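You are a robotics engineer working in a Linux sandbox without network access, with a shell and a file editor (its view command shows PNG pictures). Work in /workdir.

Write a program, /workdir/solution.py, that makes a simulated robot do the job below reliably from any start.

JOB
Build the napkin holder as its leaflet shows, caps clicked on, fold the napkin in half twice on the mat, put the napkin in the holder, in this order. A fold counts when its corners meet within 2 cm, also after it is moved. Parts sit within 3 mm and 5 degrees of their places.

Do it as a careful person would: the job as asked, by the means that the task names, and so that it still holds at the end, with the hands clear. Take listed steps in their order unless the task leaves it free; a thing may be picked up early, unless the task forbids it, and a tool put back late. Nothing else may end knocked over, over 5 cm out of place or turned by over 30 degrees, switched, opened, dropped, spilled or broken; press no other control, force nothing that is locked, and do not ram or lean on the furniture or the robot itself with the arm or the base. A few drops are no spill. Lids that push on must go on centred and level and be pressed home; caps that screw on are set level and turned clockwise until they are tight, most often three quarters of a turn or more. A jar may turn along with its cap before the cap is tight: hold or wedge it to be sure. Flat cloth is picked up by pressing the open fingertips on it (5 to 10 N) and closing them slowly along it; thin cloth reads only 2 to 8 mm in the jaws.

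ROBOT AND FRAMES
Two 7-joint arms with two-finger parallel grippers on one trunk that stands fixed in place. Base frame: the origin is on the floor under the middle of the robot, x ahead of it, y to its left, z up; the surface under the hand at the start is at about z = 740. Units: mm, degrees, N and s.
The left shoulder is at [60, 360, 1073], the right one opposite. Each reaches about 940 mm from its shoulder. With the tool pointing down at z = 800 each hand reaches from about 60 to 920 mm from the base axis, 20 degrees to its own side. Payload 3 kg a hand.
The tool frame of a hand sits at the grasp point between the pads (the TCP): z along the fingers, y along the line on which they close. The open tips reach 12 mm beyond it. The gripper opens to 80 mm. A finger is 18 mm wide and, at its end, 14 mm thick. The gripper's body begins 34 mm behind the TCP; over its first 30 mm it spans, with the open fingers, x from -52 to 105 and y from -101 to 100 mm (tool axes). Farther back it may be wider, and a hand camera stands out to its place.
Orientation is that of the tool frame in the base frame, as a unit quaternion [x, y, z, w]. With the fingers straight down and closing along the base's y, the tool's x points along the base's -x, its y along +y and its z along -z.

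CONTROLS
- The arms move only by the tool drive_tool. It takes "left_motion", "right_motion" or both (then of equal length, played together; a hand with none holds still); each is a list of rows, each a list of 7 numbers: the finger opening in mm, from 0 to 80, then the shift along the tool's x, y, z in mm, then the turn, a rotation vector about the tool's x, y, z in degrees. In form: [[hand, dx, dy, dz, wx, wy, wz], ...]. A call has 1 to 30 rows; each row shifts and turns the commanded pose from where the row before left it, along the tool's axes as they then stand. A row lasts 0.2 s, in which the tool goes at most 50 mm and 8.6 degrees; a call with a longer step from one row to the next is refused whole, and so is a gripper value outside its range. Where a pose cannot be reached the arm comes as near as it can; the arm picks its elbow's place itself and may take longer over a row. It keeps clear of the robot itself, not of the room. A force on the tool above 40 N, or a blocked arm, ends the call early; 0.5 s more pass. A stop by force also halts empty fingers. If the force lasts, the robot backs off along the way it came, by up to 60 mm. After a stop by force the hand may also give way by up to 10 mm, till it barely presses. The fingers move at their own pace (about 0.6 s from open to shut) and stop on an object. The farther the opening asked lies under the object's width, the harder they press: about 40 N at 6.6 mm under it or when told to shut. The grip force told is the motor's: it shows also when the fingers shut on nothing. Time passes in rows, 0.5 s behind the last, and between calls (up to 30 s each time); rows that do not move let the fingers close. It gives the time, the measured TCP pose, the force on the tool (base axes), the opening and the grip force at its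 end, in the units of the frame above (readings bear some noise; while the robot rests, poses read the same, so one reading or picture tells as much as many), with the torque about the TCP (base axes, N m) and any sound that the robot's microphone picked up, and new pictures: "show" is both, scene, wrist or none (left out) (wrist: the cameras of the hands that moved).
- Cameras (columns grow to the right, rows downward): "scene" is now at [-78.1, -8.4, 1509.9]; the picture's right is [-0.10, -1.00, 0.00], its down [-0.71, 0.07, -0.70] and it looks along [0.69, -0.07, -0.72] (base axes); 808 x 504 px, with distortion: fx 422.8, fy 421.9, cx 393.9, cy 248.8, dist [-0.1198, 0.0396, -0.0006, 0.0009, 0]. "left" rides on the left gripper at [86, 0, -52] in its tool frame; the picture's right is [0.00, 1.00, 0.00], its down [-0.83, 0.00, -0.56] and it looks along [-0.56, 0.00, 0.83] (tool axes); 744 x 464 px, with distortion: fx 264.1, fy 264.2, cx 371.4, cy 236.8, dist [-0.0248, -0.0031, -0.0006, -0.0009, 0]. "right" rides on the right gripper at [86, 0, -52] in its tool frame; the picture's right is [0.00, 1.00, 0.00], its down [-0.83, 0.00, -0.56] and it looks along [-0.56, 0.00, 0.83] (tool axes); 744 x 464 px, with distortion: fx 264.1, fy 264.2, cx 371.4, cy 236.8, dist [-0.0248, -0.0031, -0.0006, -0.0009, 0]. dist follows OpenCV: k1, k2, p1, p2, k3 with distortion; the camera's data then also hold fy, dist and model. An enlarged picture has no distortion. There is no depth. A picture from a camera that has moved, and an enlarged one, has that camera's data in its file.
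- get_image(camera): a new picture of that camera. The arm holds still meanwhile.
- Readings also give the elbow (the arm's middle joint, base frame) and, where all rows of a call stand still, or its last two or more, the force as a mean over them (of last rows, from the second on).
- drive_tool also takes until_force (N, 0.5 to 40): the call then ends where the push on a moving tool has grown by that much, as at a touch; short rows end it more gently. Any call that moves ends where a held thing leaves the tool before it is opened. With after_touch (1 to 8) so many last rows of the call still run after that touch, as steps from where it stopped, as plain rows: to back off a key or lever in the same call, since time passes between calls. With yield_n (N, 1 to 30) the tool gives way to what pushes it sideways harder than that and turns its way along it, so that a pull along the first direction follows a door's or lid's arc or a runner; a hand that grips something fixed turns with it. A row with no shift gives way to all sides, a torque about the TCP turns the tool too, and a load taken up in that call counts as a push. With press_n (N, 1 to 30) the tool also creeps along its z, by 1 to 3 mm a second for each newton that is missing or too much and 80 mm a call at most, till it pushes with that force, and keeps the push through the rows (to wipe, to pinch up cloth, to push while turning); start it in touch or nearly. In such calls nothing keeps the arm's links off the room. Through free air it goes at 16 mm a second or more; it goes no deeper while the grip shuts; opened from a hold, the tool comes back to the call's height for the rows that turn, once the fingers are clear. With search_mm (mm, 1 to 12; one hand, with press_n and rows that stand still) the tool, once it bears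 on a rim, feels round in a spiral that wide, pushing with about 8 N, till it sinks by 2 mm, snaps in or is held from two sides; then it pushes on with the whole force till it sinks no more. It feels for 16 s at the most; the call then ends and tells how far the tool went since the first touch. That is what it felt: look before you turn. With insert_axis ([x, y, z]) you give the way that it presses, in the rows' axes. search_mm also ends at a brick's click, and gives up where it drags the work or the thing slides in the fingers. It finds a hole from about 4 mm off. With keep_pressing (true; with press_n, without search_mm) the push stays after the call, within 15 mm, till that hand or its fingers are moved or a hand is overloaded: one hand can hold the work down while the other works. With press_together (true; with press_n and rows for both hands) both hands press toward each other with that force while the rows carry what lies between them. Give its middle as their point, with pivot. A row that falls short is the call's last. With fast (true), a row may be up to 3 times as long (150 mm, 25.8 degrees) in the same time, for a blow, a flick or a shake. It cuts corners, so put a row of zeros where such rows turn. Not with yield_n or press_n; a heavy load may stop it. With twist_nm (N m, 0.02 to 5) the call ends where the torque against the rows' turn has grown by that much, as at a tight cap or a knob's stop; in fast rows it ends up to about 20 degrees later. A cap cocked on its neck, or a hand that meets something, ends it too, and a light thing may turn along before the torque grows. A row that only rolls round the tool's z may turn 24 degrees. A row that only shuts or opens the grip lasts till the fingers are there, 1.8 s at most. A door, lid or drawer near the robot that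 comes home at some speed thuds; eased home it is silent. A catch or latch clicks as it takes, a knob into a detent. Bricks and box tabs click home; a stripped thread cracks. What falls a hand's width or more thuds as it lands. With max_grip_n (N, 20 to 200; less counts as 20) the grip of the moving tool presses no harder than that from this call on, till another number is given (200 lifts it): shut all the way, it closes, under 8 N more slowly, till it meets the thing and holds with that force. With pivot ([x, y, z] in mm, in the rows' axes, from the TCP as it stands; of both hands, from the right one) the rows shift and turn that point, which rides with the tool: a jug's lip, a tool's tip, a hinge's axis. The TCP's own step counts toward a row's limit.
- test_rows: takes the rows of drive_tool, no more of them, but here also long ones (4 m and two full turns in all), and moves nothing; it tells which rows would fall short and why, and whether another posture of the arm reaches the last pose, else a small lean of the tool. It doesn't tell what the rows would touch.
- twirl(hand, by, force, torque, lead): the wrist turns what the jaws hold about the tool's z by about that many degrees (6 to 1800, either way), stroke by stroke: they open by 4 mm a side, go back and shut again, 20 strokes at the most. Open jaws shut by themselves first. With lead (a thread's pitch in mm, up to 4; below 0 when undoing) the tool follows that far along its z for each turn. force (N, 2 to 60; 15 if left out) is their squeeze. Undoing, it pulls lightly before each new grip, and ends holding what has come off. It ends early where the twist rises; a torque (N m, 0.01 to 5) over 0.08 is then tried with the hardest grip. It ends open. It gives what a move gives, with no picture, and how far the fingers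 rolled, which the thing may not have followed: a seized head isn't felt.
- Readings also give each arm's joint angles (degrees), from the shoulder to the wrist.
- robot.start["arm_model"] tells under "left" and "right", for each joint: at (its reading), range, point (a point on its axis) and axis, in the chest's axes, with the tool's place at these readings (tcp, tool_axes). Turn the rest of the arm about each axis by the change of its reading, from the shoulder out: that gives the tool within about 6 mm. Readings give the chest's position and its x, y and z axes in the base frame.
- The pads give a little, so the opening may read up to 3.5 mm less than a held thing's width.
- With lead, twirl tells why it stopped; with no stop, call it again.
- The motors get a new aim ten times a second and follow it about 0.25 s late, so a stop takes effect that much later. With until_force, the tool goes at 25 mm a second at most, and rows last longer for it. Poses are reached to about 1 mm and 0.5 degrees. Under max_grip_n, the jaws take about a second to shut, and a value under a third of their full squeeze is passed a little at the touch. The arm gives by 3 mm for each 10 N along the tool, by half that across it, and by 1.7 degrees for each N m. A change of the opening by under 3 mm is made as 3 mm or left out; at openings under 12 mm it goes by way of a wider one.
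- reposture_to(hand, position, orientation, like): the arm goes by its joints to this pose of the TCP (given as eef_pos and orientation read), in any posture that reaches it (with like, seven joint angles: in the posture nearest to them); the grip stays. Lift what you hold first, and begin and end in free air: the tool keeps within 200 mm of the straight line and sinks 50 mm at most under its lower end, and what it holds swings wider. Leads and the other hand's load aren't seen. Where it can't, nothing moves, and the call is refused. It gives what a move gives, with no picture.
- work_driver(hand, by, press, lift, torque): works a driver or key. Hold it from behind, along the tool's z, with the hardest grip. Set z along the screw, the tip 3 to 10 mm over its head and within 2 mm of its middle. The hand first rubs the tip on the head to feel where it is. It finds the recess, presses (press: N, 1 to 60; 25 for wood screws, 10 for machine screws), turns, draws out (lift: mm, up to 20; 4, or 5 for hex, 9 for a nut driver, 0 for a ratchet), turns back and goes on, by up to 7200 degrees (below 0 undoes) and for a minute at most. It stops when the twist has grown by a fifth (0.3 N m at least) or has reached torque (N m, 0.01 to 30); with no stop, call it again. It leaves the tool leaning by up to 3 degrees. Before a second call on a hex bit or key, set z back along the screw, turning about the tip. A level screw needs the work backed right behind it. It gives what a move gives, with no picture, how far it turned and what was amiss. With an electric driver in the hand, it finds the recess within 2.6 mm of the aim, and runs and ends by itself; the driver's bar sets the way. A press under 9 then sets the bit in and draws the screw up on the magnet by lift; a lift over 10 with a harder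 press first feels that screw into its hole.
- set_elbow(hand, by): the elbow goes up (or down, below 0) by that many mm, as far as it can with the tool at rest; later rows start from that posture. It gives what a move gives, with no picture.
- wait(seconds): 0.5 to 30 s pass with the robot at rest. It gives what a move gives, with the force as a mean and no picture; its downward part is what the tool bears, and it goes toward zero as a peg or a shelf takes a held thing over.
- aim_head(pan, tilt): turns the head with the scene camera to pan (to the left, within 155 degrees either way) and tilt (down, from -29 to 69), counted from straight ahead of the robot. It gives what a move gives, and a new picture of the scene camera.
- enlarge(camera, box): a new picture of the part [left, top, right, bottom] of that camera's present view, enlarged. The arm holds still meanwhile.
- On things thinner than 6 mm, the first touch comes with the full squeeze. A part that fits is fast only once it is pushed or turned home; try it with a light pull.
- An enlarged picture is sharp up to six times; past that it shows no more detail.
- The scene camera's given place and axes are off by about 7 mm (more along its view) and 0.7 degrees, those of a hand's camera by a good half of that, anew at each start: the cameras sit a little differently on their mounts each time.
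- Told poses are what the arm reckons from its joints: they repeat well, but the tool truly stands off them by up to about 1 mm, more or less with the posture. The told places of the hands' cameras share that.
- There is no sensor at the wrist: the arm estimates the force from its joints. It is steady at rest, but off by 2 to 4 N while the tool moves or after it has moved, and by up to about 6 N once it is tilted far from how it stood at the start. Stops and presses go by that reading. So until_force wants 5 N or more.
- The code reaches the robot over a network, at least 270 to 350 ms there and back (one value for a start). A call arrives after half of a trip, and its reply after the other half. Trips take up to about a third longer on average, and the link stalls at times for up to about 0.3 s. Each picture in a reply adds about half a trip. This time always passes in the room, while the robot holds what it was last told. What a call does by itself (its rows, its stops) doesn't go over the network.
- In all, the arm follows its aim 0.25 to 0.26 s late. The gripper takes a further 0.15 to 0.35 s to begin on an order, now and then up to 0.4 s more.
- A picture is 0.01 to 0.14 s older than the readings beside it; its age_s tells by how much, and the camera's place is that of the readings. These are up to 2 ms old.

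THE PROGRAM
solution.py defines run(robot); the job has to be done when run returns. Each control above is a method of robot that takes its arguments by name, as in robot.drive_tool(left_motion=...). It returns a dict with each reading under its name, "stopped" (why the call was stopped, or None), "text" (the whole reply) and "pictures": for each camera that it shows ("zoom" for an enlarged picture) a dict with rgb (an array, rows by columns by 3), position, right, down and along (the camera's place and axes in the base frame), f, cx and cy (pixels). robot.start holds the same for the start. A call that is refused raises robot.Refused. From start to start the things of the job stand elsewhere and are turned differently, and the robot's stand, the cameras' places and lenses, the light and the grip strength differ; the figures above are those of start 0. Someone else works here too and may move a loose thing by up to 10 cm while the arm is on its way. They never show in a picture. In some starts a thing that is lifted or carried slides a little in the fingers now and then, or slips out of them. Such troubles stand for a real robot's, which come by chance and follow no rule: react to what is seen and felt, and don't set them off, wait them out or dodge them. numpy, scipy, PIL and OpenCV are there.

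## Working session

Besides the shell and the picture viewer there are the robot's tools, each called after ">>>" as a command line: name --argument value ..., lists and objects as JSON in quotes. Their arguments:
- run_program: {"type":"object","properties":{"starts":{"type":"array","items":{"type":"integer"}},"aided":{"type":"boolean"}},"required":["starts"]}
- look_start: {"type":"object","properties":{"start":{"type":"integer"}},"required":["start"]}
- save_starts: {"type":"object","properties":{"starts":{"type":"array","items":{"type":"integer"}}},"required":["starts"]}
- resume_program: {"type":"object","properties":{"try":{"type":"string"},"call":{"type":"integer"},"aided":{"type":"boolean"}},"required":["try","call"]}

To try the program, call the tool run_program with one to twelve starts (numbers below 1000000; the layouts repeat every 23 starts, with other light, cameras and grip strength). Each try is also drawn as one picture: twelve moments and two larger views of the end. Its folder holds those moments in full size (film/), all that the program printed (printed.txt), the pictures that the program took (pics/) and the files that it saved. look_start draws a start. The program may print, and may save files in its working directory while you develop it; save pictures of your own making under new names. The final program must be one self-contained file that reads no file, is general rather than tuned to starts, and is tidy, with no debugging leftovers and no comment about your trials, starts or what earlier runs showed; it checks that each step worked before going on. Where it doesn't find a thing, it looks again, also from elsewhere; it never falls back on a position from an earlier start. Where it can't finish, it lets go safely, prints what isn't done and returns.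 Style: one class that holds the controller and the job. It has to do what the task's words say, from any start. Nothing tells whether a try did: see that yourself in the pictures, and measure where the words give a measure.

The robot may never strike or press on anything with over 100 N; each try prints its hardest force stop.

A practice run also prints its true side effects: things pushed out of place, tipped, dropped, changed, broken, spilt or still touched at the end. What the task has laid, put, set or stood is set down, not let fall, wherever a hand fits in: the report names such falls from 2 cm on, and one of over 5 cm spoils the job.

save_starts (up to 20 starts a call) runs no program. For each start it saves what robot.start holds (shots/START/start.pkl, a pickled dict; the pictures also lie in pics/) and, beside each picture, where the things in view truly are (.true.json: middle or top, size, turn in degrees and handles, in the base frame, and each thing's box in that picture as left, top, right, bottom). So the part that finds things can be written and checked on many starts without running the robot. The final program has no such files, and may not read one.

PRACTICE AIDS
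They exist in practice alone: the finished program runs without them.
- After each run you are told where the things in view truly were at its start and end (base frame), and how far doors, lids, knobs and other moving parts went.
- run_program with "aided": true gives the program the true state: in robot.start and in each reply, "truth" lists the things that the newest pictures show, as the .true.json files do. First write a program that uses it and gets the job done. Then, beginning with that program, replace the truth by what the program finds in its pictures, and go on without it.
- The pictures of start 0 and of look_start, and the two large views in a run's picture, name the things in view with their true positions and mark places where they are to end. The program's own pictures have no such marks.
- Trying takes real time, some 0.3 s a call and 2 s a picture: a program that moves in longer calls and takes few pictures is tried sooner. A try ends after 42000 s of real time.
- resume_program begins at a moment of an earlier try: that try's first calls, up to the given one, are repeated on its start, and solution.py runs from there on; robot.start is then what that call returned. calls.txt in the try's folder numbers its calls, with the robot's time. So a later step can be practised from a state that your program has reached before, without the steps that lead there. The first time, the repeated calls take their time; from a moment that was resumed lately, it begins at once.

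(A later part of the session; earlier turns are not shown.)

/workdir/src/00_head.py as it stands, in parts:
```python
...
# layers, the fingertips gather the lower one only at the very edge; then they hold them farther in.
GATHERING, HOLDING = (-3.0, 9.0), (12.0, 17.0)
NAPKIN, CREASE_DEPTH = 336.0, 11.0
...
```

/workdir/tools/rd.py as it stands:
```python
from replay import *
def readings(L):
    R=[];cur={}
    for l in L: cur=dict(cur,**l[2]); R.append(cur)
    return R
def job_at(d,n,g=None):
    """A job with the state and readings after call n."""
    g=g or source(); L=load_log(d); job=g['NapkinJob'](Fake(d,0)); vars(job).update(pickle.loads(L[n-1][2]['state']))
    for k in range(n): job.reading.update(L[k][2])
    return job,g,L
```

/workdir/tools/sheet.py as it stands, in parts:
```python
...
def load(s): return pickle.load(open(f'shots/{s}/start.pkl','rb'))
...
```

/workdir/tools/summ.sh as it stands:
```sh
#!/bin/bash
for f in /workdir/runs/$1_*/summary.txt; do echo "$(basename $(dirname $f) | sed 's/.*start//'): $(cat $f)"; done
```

>>> run_program --starts '[322,345,368,391,324,347,370,393]' --aided true

```text
start 322: the program ran to its end; ended at 302 s after 134 calls; force stops 0; side effects: none; picture: runs/208_start322/film.png
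truly, at the start (base frame, mm): holder middle [559.0, -224.0, 768.0], turned -90.0 degrees; snowflake panel middle [542.0, -397.0, 764.0], turned -5.0 degrees; lettered panel middle [539.0, -433.0, 764.0], turned -5.0 degrees; snowflake panel middle [536.0, -469.0, 764.0], turned -5.0 degrees; lettered panel middle [533.0, -505.0, 764.0], turned -5.0 degrees; snow cap middle [799.0, -342.0, 750.0], turned -120.0 degrees; snow cap middle [808.0, -161.0, 750.0], turned -72.0 degrees; snow cap middle [744.0, -293.0, 750.0], turned -70.0 degrees; snow cap middle [723.0, -125.0, 750.0], turned 54.0 degrees; napkin middle [725.0, 181.0, 741.0], its own corners [[540.0, 328.0, 741.0], [576.0, -4.0, 741.0], [910.0, 40.0, 741.0], [874.0, 356.0, 741.0]], 98% lying open; mat top [710.0, 110.0, 740.0], turned 90.0 degrees; holder top [559.0, -224.0, 748.0], turned 90.0 degrees; panel rest middle [538.0, -451.0, 748.0], turned -95.0 degrees; long snowflake arm middle [585.0, -622.0, 746.0], turned -3.0 degrees; long snowflake arm middle [735.0, -622.0, 746.0], turned 3.0 degrees; long snowflake arm middle [585.0, -688.0, 746.0], turned 1.0 degrees
truly, at the end (base frame, mm): holder middle [559.0, -224.0, 768.0], turned -90.0 degrees; snowflake panel middle [542.0, -397.0, 764.0], turned -5.0 degrees; lettered panel middle [539.0, -433.0, 764.0], turned -5.0 degrees; snowflake panel middle [536.0, -469.0, 764.0], turned -5.0 degrees; lettered panel middle [533.0, -505.0, 764.0], turned -5.0 degrees; snow cap middle [799.0, -342.0, 750.0], turned -120.0 degrees; snow cap middle [808.0, -161.0, 750.0], turned -72.0 degrees; snow cap middle [744.0, -293.0, 750.0], turned -70.0 degrees; snow cap middle [723.0, -125.0, 750.0], turned 54.0 degrees; napkin middle [602.0, 25.0,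 742.0], its own corners [[684.0, 106.0, 743.0], [676.0, 106.0, 741.0], [682.0, 103.0, 741.0], [681.0, 100.0, 742.0]], 25% lying open; mat top [710.0, 110.0, 740.0], turned 90.0 degrees; holder top [559.0, -224.0, 748.0], turned 90.0 degrees; panel rest middle [538.0, -451.0, 748.0], turned -95.0 degrees
calls 134 time 302

start 345: the program ran to its end; ended at 311 s after 134 calls; force stops 0; side effects: none; picture: runs/208_start345/film.png
truly, at the start (base frame, mm): holder middle [559.0, -224.0, 768.0], turned -90.0 degrees; snowflake panel middle [542.0, -397.0, 764.0], turned -5.0 degrees; lettered panel middle [539.0, -433.0, 764.0], turned -5.0 degrees; snowflake panel middle [536.0, -469.0, 764.0], turned -5.0 degrees; lettered panel middle [533.0, -505.0, 764.0], turned -5.0 degrees; snow cap middle [799.0, -343.0, 750.0], turned -120.0 degrees; snow cap middle [808.0, -161.0, 750.0], turned -72.0 degrees; snow cap middle [744.0, -294.0, 750.0], turned -70.0 degrees; snow cap middle [723.0, -126.0, 750.0], turned 54.0 degrees; napkin middle [725.0, 180.0, 741.0], its own corners [[540.0, 328.0, 741.0], [576.0, -4.0, 741.0], [910.0, 40.0, 741.0], [874.0, 356.0, 741.0]], 98% lying open; mat top [710.0, 110.0, 740.0], turned 90.0 degrees; holder top [559.0, -224.0, 748.0], turned 90.0 degrees; panel rest middle [537.0, -451.0, 748.0], turned -95.0 degrees; long snowflake arm middle [585.0, -622.0, 746.0], turned -3.0 degrees
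truly, at the end (base frame, mm): holder middle [559.0, -224.0, 768.0], turned -90.0 degrees; snowflake panel middle [542.0, -397.0, 764.0], turned -5.0 degrees; lettered panel middle [539.0, -433.0, 764.0], turned -5.0 degrees; snowflake panel middle [536.0, -469.0, 764.0], turned -5.0 degrees; lettered panel middle [533.0, -505.0, 764.0], turned -5.0 degrees; snow cap middle [799.0, -343.0, 750.0], turned -120.0 degrees; snow cap middle [808.0, -161.0, 750.0], turned -72.0 degrees; snow cap middle [744.0, -294.0, 750.0], turned -70.0 degrees; snow cap middle [723.0, -126.0, 750.0], turned 54.0 degrees; napkin middle [599.0, 32.0, 742.0], its own corners [[682.0, 114.0, 744.0], [673.0, 112.0, 741.0], [678.0, 112.0, 742.0], [678.0, 108.0, 743.0]], 24% lying open; mat top [710.0, 110.0, 740.0], turned 90.0 degrees; holder top [559.0, -224.0, 748.0], turned 90.0 degrees; panel rest middle [537.0, -451.0, 748.0], turned -95.0 degrees
calls 134 time 310

start 368: the program ran to its end; ended at 311 s after 131 calls; force stops 0; side effects: none; picture: runs/208_start368/film.png
truly, at the start (base frame, mm): holder middle [559.0, -224.0, 768.0], turned -90.0 degrees; snowflake panel middle [542.0, -397.0, 764.0], turned -5.0 degrees; lettered panel middle [539.0, -433.0, 764.0], turned -5.0 degrees; snowflake panel middle [536.0, -469.0, 764.0], turned -5.0 degrees; lettered panel middle [533.0, -505.0, 764.0], turned -5.0 degrees; snow cap middle [799.0, -343.0, 750.0], turned -120.0 degrees; snow cap middle [808.0, -161.0, 750.0], turned -72.0 degrees; snow cap middle [744.0, -294.0, 750.0], turned -70.0 degrees; snow cap middle [723.0, -126.0, 750.0], turned 54.0 degrees; napkin middle [725.0, 180.0, 741.0], its own corners [[540.0, 328.0, 741.0],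 [576.0, -4.0, 741.0], [910.0, 40.0, 741.0], [874.0, 356.0, 741.0]], 98% lying open; mat top [710.0, 110.0, 740.0], turned 90.0 degrees; holder top [559.0, -224.0, 748.0], turned 90.0 degrees; panel rest middle [537.0, -451.0, 748.0], turned -95.0 degrees; long snowflake arm middle [585.0, -622.0, 746.0], turned -3.0 degrees
truly, at the end (base frame, mm): holder middle [559.0, -224.0, 768.0], turned -90.0 degrees; snowflake panel middle [542.0, -397.0, 764.0], turned -5.0 degrees; lettered panel middle [539.0, -433.0, 764.0], turned -5.0 degrees; snowflake panel middle [536.0, -469.0, 764.0], turned -5.0 degrees; lettered panel middle [533.0, -505.0, 764.0], turned -5.0 degrees; snow cap middle [799.0, -343.0, 750.0], turned -120.0 degrees; snow cap middle [808.0, -161.0, 750.0], turned -72.0 degrees; snow cap middle [744.0, -294.0, 750.0], turned -70.0 degrees; snow cap middle [723.0, -126.0, 750.0], turned 54.0 degrees; napkin middle [602.0, 21.0, 742.0], its own corners [[684.0, 101.0, 743.0], [675.0, 103.0, 741.0], [681.0, 101.0, 741.0], [680.0, 98.0, 742.0]], 26% lying open; mat top [710.0, 110.0, 740.0], turned 90.0 degrees; holder top [559.0, -224.0, 748.0], turned 90.0 degrees; panel rest middle [537.0, -451.0, 748.0], turned -95.0 degrees
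calls 131 time 310

start 391: the program ran to its end; ended at 311 s after 133 calls; force stops 0; side effects: none; picture: runs/208_start391/film.png
truly, at the start (base frame, mm): holder middle [559.0, -224.0, 768.0], turned -90.0 degrees; snowflake panel middle [542.0, -397.0, 764.0], turned -5.0 degrees; lettered panel middle [539.0, -433.0, 764.0], turned -5.0 degrees; snowflake panel middle [536.0, -469.0, 764.0], turned -5.0 degrees; lettered panel middle [533.0, -505.0, 764.0], turned -5.0 degrees; snow cap middle [799.0, -342.0, 750.0], turned -120.0 degrees; snow cap middle [808.0, -161.0, 750.0], turned -72.0 degrees; snow cap middle [744.0, -293.0, 750.0], turned -70.0 degrees; snow cap middle [723.0, -125.0, 750.0], turned 54.0 degrees; napkin middle [725.0, 181.0, 741.0], its own corners [[540.0, 328.0, 741.0], [576.0, -4.0, 741.0], [910.0, 40.0, 741.0], [874.0, 356.0, 741.0]], 98% lying open; mat top [710.0, 110.0, 740.0], turned 90.0 degrees; holder top [559.0, -224.0, 748.0], turned 90.0 degrees; panel rest middle [538.0, -451.0, 748.0], turned -95.0 degrees; long snowflake arm middle [585.0, -622.0, 746.0], turned -3.0 degrees
truly, at the end (base frame, mm): holder middle [559.0, -224.0, 768.0], turned -90.0 degrees; snowflake panel middle [542.0, -397.0, 764.0], turned -5.0 degrees; lettered panel middle [539.0, -433.0, 764.0], turned -5.0 degrees; snowflake panel middle [536.0, -469.0, 764.0], turned -5.0 degrees; lettered panel middle [533.0, -505.0, 764.0], turned -5.0 degrees; snow cap middle [799.0, -342.0, 750.0], turned -120.0 degrees; snow cap middle [808.0, -161.0, 750.0], turned -72.0 degrees; snow cap middle [744.0, -293.0, 750.0], turned -70.0 degrees; snow cap middle [723.0, -125.0, 750.0], turned 54.0 degrees; napkin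 middle [604.0, 20.0, 742.0], its own corners [[687.0, 101.0, 743.0], [678.0, 101.0, 741.0], [683.0, 100.0, 741.0], [682.0, 97.0, 742.0]], 27% lying open; mat top [710.0, 110.0, 740.0], turned 90.0 degrees; holder top [559.0, -224.0, 748.0], turned 90.0 degrees; panel rest middle [538.0, -451.0, 748.0], turned -95.0 degrees
calls 133 time 311

start 324: the program ran to its end; ended at 371 s after 164 calls; force stops 0; side effects: none; picture: runs/208_start324/film.png
truly, at the start (base frame, mm): holder middle [652.0, -169.0, 768.0], turned -93.0 degrees; snowflake panel middle [558.0, -382.0, 764.0], turned 32.0 degrees; lettered panel middle [577.0, -412.0, 764.0], turned 32.0 degrees; snowflake panel middle [596.0, -442.0, 764.0], turned 32.0 degrees; lettered panel middle [616.0, -473.0, 764.0], turned 32.0 degrees; snow cap middle [818.0, -60.0, 750.0], turned 67.0 degrees; snow cap middle [816.0, -185.0, 750.0], turned -79.0 degrees; snow cap middle [755.0, -360.0, 750.0], turned 159.0 degrees; snow cap middle [797.0, -477.0, 750.0], turned 21.0 degrees; napkin middle [695.0, 201.0, 741.0], its own corners [[529.0, 369.0, 741.0], [525.0, 36.0, 741.0], [861.0, 38.0, 741.0], [864.0, 357.0, 741.0]], 98% lying open; mat top [710.0, 160.0, 740.0], turned 90.0 degrees; holder top [652.0, -169.0, 748.0], turned 87.0 degrees; panel rest middle [587.0, -427.0, 748.0], turned -58.0 degrees; long snowflake arm middle [585.0, -572.0, 746.0], turned -3.0 degrees; long snowflake arm middle [585.0, -638.0, 746.0], turned 1.0 degrees; long snowflake arm middle [735.0, -572.0, 746.0], turned 3.0 degrees
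truly, at the end (base frame, mm): holder middle [652.0, -169.0, 768.0], turned -93.0 degrees; snowflake panel middle [558.0, -382.0, 764.0], turned 32.0 degrees; lettered panel middle [577.0, -412.0, 764.0], turned 32.0 degrees; snowflake panel middle [596.0, -442.0, 764.0], turned 32.0 degrees; lettered panel middle [616.0, -473.0, 764.0], turned 32.0 degrees; snow cap middle [818.0, -60.0, 750.0], turned 67.0 degrees; snow cap middle [816.0, -185.0, 750.0], turned -79.0 degrees; snow cap middle [755.0, -360.0, 750.0], turned 159.0 degrees; snow cap middle [797.0, -477.0, 750.0], turned 21.0 degrees; napkin middle [620.0, 131.0, 742.0], its own corners [[725.0, 179.0, 743.0], [717.0, 181.0, 741.0], [723.0, 177.0, 741.0], [721.0, 176.0, 742.0]], 26% lying open; mat top [710.0, 160.0, 740.0], turned 90.0 degrees; holder top [652.0, -169.0, 748.0], turned 87.0 degrees
the ridge doesn't hold all the layers
calls 164 time 370

start 347: the program ran to its end; ended at 289 s after 122 calls; force stops 0; side effects: none; picture: runs/208_start347/film.png
truly, at the start (base frame, mm): holder middle [652.0, -169.0, 768.0], turned -93.0 degrees; snowflake panel middle [558.0, -382.0, 764.0], turned 32.0 degrees; lettered panel middle [577.0, -412.0, 764.0], turned 32.0 degrees; snowflake panel middle [596.0, -442.0, 764.0], turned 32.0 degrees; lettered panel middle [616.0, -473.0, 764.0], turned 32.0 degrees; snow cap middle [818.0, -60.0, 750.0], turned 67.0 degrees; snow cap middle [816.0, -185.0, 750.0], turned -79.0 degrees; snow cap middle [755.0, -360.0, 750.0], turned 159.0 degrees; snow cap middle [797.0, -477.0, 750.0], turned 21.0 degrees; napkin middle [695.0, 201.0, 741.0], its own corners [[529.0, 369.0, 741.0], [525.0, 36.0, 741.0], [861.0,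 38.0, 741.0], [864.0, 357.0, 741.0]], 98% lying open; mat top [710.0, 160.0, 740.0], turned 90.0 degrees; holder top [652.0, -169.0, 748.0], turned 87.0 degrees; panel rest middle [587.0, -427.0, 748.0], turned -58.0 degrees; long snowflake arm middle [585.0, -572.0, 746.0], turned -3.0 degrees; long snowflake arm middle [585.0, -638.0, 746.0], turned 1.0 degrees; long snowflake arm middle [735.0, -572.0, 746.0], turned 3.0 degrees
truly, at the end (base frame, mm): holder middle [652.0, -169.0, 768.0], turned -93.0 degrees; snowflake panel middle [558.0, -382.0, 764.0], turned 32.0 degrees; lettered panel middle [577.0, -412.0, 764.0], turned 32.0 degrees; snowflake panel middle [596.0, -442.0, 764.0], turned 32.0 degrees; lettered panel middle [616.0, -473.0, 764.0], turned 32.0 degrees; snow cap middle [818.0, -60.0, 750.0], turned 67.0 degrees; snow cap middle [816.0, -185.0, 750.0], turned -79.0 degrees; snow cap middle [755.0, -360.0, 750.0], turned 159.0 degrees; snow cap middle [797.0, -477.0, 750.0], turned 21.0 degrees; napkin middle [621.0, 125.0, 742.0], its own corners [[726.0, 172.0, 743.0], [719.0, 176.0, 741.0], [724.0, 171.0, 741.0], [721.0, 169.0, 742.0]], 26% lying open; mat top [710.0, 160.0, 740.0], turned 90.0 degrees; holder top [652.0, -169.0, 748.0], turned 87.0 degrees
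calls 122 time 288

start 370: the program ran to its end; ended at 271 s after 122 calls; force stops 0; side effects: none; picture: runs/208_start370/film.png
truly, at the start (base frame, mm): holder middle [652.0, -169.0, 768.0], turned -93.0 degrees; snowflake panel middle [558.0, -382.0, 764.0], turned 32.0 degrees; lettered panel middle [577.0, -412.0, 764.0], turned 32.0 degrees; snowflake panel middle [596.0, -442.0, 764.0], turned 32.0 degrees; lettered panel middle [616.0, -473.0, 764.0], turned 32.0 degrees; snow cap middle [818.0, -60.0, 750.0], turned 67.0 degrees; snow cap middle [816.0, -185.0, 750.0], turned -79.0 degrees; snow cap middle [755.0, -360.0, 750.0], turned 159.0 degrees; snow cap middle [797.0, -477.0, 750.0], turned 21.0 degrees; napkin middle [695.0, 201.0, 741.0], its own corners [[529.0, 369.0, 741.0], [525.0, 36.0, 741.0], [861.0, 38.0, 741.0], [864.0, 357.0, 741.0]], 98% lying open; mat top [710.0, 160.0, 740.0], turned 90.0 degrees; holder top [652.0, -169.0, 748.0], turned 87.0 degrees; panel rest middle [587.0, -427.0, 748.0], turned -58.0 degrees; long snowflake arm middle [585.0, -572.0, 746.0], turned -3.0 degrees; long snowflake arm middle [585.0, -638.0, 746.0], turned 1.0 degrees; long snowflake arm middle [735.0, -572.0, 746.0], turned 3.0 degrees
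truly, at the end (base frame, mm): holder middle [652.0, -169.0, 768.0], turned -93.0 degrees; snowflake panel middle [558.0, -382.0, 764.0], turned 32.0 degrees; lettered panel middle [577.0, -412.0, 764.0], turned 32.0 degrees; snowflake panel middle [596.0, -442.0, 764.0], turned 32.0 degrees; lettered panel middle [616.0, -473.0, 764.0], turned 32.0 degrees; snow cap middle [818.0, -60.0, 750.0], turned 67.0 degrees; snow cap middle [816.0, -185.0, 750.0], turned -79.0 degrees; snow cap middle [755.0, -360.0, 750.0], turned 159.0 degrees; snow cap middle [797.0, -477.0, 750.0], turned 21.0 degrees; napkin middle [620.0, 124.0, 742.0], its own corners [[726.0, 172.0, 743.0], [715.0, 177.0, 741.0], [723.0, 171.0, 741.0], [720.0, 170.0, 742.0]], 26% lying open; mat top [710.0, 160.0, 740.0], turned 90.0 degrees; holder top [652.0, -169.0, 748.0], turned 87.0 degrees
calls 122 time 270

start 393: the program ran to its end; ended at 270 s after 120 calls; force stops 0; side effects: none; picture: runs/208_start393/film.png
truly, at the start (base frame, mm): holder middle [652.0, -169.0, 768.0], turned -93.0 degrees; snowflake panel middle [558.0, -382.0, 764.0], turned 32.0 degrees; lettered panel middle [577.0, -412.0, 764.0], turned 32.0 degrees; snowflake panel middle [596.0, -442.0, 764.0], turned 32.0 degrees; lettered panel middle [616.0, -473.0, 764.0], turned 32.0 degrees; snow cap middle [818.0, -60.0, 750.0], turned 67.0 degrees; snow cap middle [816.0, -185.0, 750.0], turned -79.0 degrees; snow cap middle [755.0, -360.0, 750.0], turned 159.0 degrees; snow cap middle [797.0, -477.0, 750.0], turned 21.0 degrees; napkin middle [695.0, 201.0, 741.0], its own corners [[529.0, 369.0, 741.0], [525.0, 36.0, 741.0], [861.0, 38.0, 741.0], [864.0, 357.0, 741.0]],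 98% lying open; mat top [710.0, 160.0, 740.0], turned 90.0 degrees; holder top [652.0, -169.0, 748.0], turned 87.0 degrees; panel rest middle [587.0, -427.0, 748.0], turned -58.0 degrees; long snowflake arm middle [585.0, -572.0, 746.0], turned -3.0 degrees; long snowflake arm middle [585.0, -638.0, 746.0], turned 1.0 degrees
truly, at the end (base frame, mm): holder middle [652.0, -169.0, 768.0], turned -93.0 degrees; snowflake panel middle [558.0, -382.0, 764.0], turned 32.0 degrees; lettered panel middle [577.0, -412.0, 764.0], turned 32.0 degrees; snowflake panel middle [596.0, -442.0, 764.0], turned 32.0 degrees; lettered panel middle [616.0, -473.0, 764.0], turned 32.0 degrees; snow cap middle [818.0, -60.0, 750.0], turned 67.0 degrees; snow cap middle [816.0, -185.0, 750.0], turned -79.0 degrees; snow cap middle [755.0, -360.0, 750.0], turned 159.0 degrees; snow cap middle [797.0, -477.0, 750.0], turned 21.0 degrees; napkin middle [621.0, 123.0, 742.0], its own corners [[727.0, 169.0, 743.0], [718.0, 173.0, 741.0], [725.0, 169.0, 741.0], [722.0, 165.0, 742.0]], 26% lying open; mat top [710.0, 160.0, 740.0], turned 90.0 degrees; holder top [652.0, -169.0, 748.0], turned 87.0 degrees
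calls 120 time 269
```

```bash
cd /workdir; tools/summ.sh 208 | sed 's/ z19//g; s/ e33. top[0-9]*//'
```

```text
322: c9 drag LAID[-1,y-20] x[152,153,145,147] | see(1.00 175x331x173x337) drag 10 arch78 pinch@79 4.4,11/4.1,7 H[165,165,169,165] LAID[1,y0] e14 top16 x[155,141,149,149] | see(1.00 165x169x164x169) take@110 4.6,11/2.4,37 H[165,169,171,168] RELAID[1] e8 t15 x[154,146,152,151]
324: c9 LAID[-1,y-20] x[151,152,151,148] | see(0.98 168x325x170x336) drag arch76 !ridge doesn't hold all layers#96 arch47 pinch@108 5.0,10/4.0,9 H[166,165,169,165] LAID[1,y-20] e14 top17 x[154,140,148,147] | see(1.00 165x168x165x170) take@139 5.0,10/4.0,9 H[166,170,172,169] RELAID[1] e8 t15 x[154,145,152,151]
345: c15 drag LAID[-1,y-20] x[152,152,149,148] | see(0.99 174x329x167x337) drag arch55 pinch@78 4.3,12/3.6,7 H[165,165,168,165] LAID[1,y0] e14 top17 x[155,141,148,149] | see(1.00 164x169x165x169) take@110 4.3,13/3.6,16 H[166,171,171,167] RELAID[1] e9 t16 x[155,146,151,151]
347: c15 LAID[-1,y-20] x[150,152,147,147] | see(0.92 174x328x171x337) drag arch82 pinch@66 4.9,11/4.0,8 H[166,166,169,165] LAID[1,y-20] e11 top16 x[154,143,149,149] | see(1.00 166x169x165x170) take@97 4.9,11/4.3,7 H[165,170,171,167] RELAID[1] e8 t15 x[154,146,152,150]
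368: c9 drag LAID[-1,y-20] x[151,153,149,147] | see(0.98 174x327x165x337) drag arch76 pinch@75 4.6,12/4.0,9 H[165,164,168,165] LAID[1,y0] e13 top16 x[155,142,149,149] | see(1.00 163x167x163x169) take@106 4.6,12/4.4,8 H[165,170,170,166] RELAID[1] e9 t14 x[154,145,151,150]
370: c9 LAID[-1,y-20] x[151,153,149,146] | see(1.00 174x325x171x338) drag arch56 pinch@68 4.3,11/4.0,8 H[166,166,169,166] LAID[1,y-20] e17 top18 x[154,137,146,149] | see(1.00 165x169x165x171) 7 take@98 4.3,11/3.4,12 H[165,167,170,164] RELAID[1] e12 t16 x[154,142,151,149]
391: c15 drag LAID[-1,y-20] x[152,152,147,146] | see(0.95 172x329x172x336) drag arch81 pinch@79 4.3,13/3.8,8 H[166,166,169,165] LAID[1,y0] e13 top16 x[154,140,148,148] | see(1.00 164x169x165x169) take@109 4.6,13/3.8,11 H[165,169,169,165] RELAID[1] e9 t15 x[154,144,150,148]
393: c15 LAID[-1,y-20] x[150,152,147,147] | see(0.96 174x325x168x335) drag arch68 pinch@65 4.9,8/3.5,10 H[166,165,169,165] LAID[1,y-20] e11 top17 x[155,143,151,150] | see(0.99 164x168x165x168) 8 take@95 4.9,7/3.8,9 H[166,170,171,168] RELAID[1] e10 t16 x[156,146,154,152]
```

```bash
cd /workdir/tools && sed -i 's/GATHERING, HOLDING = (-3.0, 9.0)/GATHERING, HOLDING = (-3.0, 13.0)/' ../src/00_head.py && grep -n "TROUBLE" ../runs/203_start304/spy.txt | head -2 && python - <<'E'
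from rd import *
for d in sorted(glob.glob('/workdir/runs/203_*')):
    L=pickle.load(open(d+'/log.pkl','rb')); S=[pickle.loads(l[2]['state']) for l in L]
    o=[]
    for s in S:
        if s['leaflet'] is not None:
            t=(round(s['leaflet'][0,3]),round(s['leaflet'][1,3]),round(float(np.degrees(np.arctan2(s['leaflet'][1,0],s['leaflet'][0,0]))),1))
            if t not in o: o.append(t)
    print(d[-3:],o)
E
```

```text
192:#156    TROUBLE no cap can be brought to a post
198:#160    TROUBLE no cap can be brought to a post
299 [(851, -236, 0.2), (851, -305, 0.3), (851, -282, 0.2), (846, -252, 0.4), (847, -278, 0.3)]
300 [(854, 6, 0.6), (854, 6, 0.5), (854, 4, 0.6), (854, 14, 0.6), (854, 5, 0.5)]
301 [(850, -207, 0.8), (851, -208, 0.8), (851, -208, 0.9), (851, -207, 0.6), (850, -208, 0.8)]
302 [(850, 20, -0.0), (850, -54, 0.1), (850, -35, 0.1), (851, -36, 0.4), (850, -37, -0.0)]
303 [(851, -81, 0.5), (851, -180, -0.1), (850, -82, -0.0), (851, -82, 0.0), (851, -91, -0.0), (851, -175, 0.0)]
304 [(850, -106, 0.1), (850, -115, -0.0), (850, -104, 0.0), (850, -104, -0.1), (849, -104, -0.0), (850, -103, -0.0), (849, -105, -0.0), (850, -110, 0.1), (849, -109, 0.0), (850, -105, -0.0), (849, -103, -0.0), (850, -105, -0.1), (849, -112, -0.0), (850, -107, -0.0), (849, -106, -0.0), (850, -105, -0.2)]
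305 [(849, -101, 1.3), (849, -109, 1.1), (849, -98, 1.2), (849, -105, 1.1)]
306 [(851, -84, -0.3), (850, -158, -0.0), (850, -164, -0.0), (850, -157, -0.0), (850, -163, -0.0), (850, -148, -0.0), (850, -93, 0.0), (850, -90, -0.0), (850, -89, -0.0), (850, -92, 0.0), (850, -113, -0.0), (851, -92, 0.3), (850, -114, -0.0), (850, -118, -0.0), (850, -109, -0.0), (850, -94, 0.0), (850, -116, 0.0), (850, -109, 0.1)]
307 [(851, -195, 0.2), (851, -219, -0.0), (850, -213, -0.0), (851, -208, -0.0), (851, -208, 0.2)]
308 [(850, -106, -0.9), (850, -106, -1.0), (850, -106, -0.8), (850, -107, -0.9)]
309 [(852, -89, 0.4), (851, -89, -0.0), (850, -114, 0.1), (851, -155, 0.0)]
311 [(850, -279, -0.0), (851, -337, -0.2), (851, -327, -0.1), (850, -320, -0.0), (851, -320, -0.1)]
```

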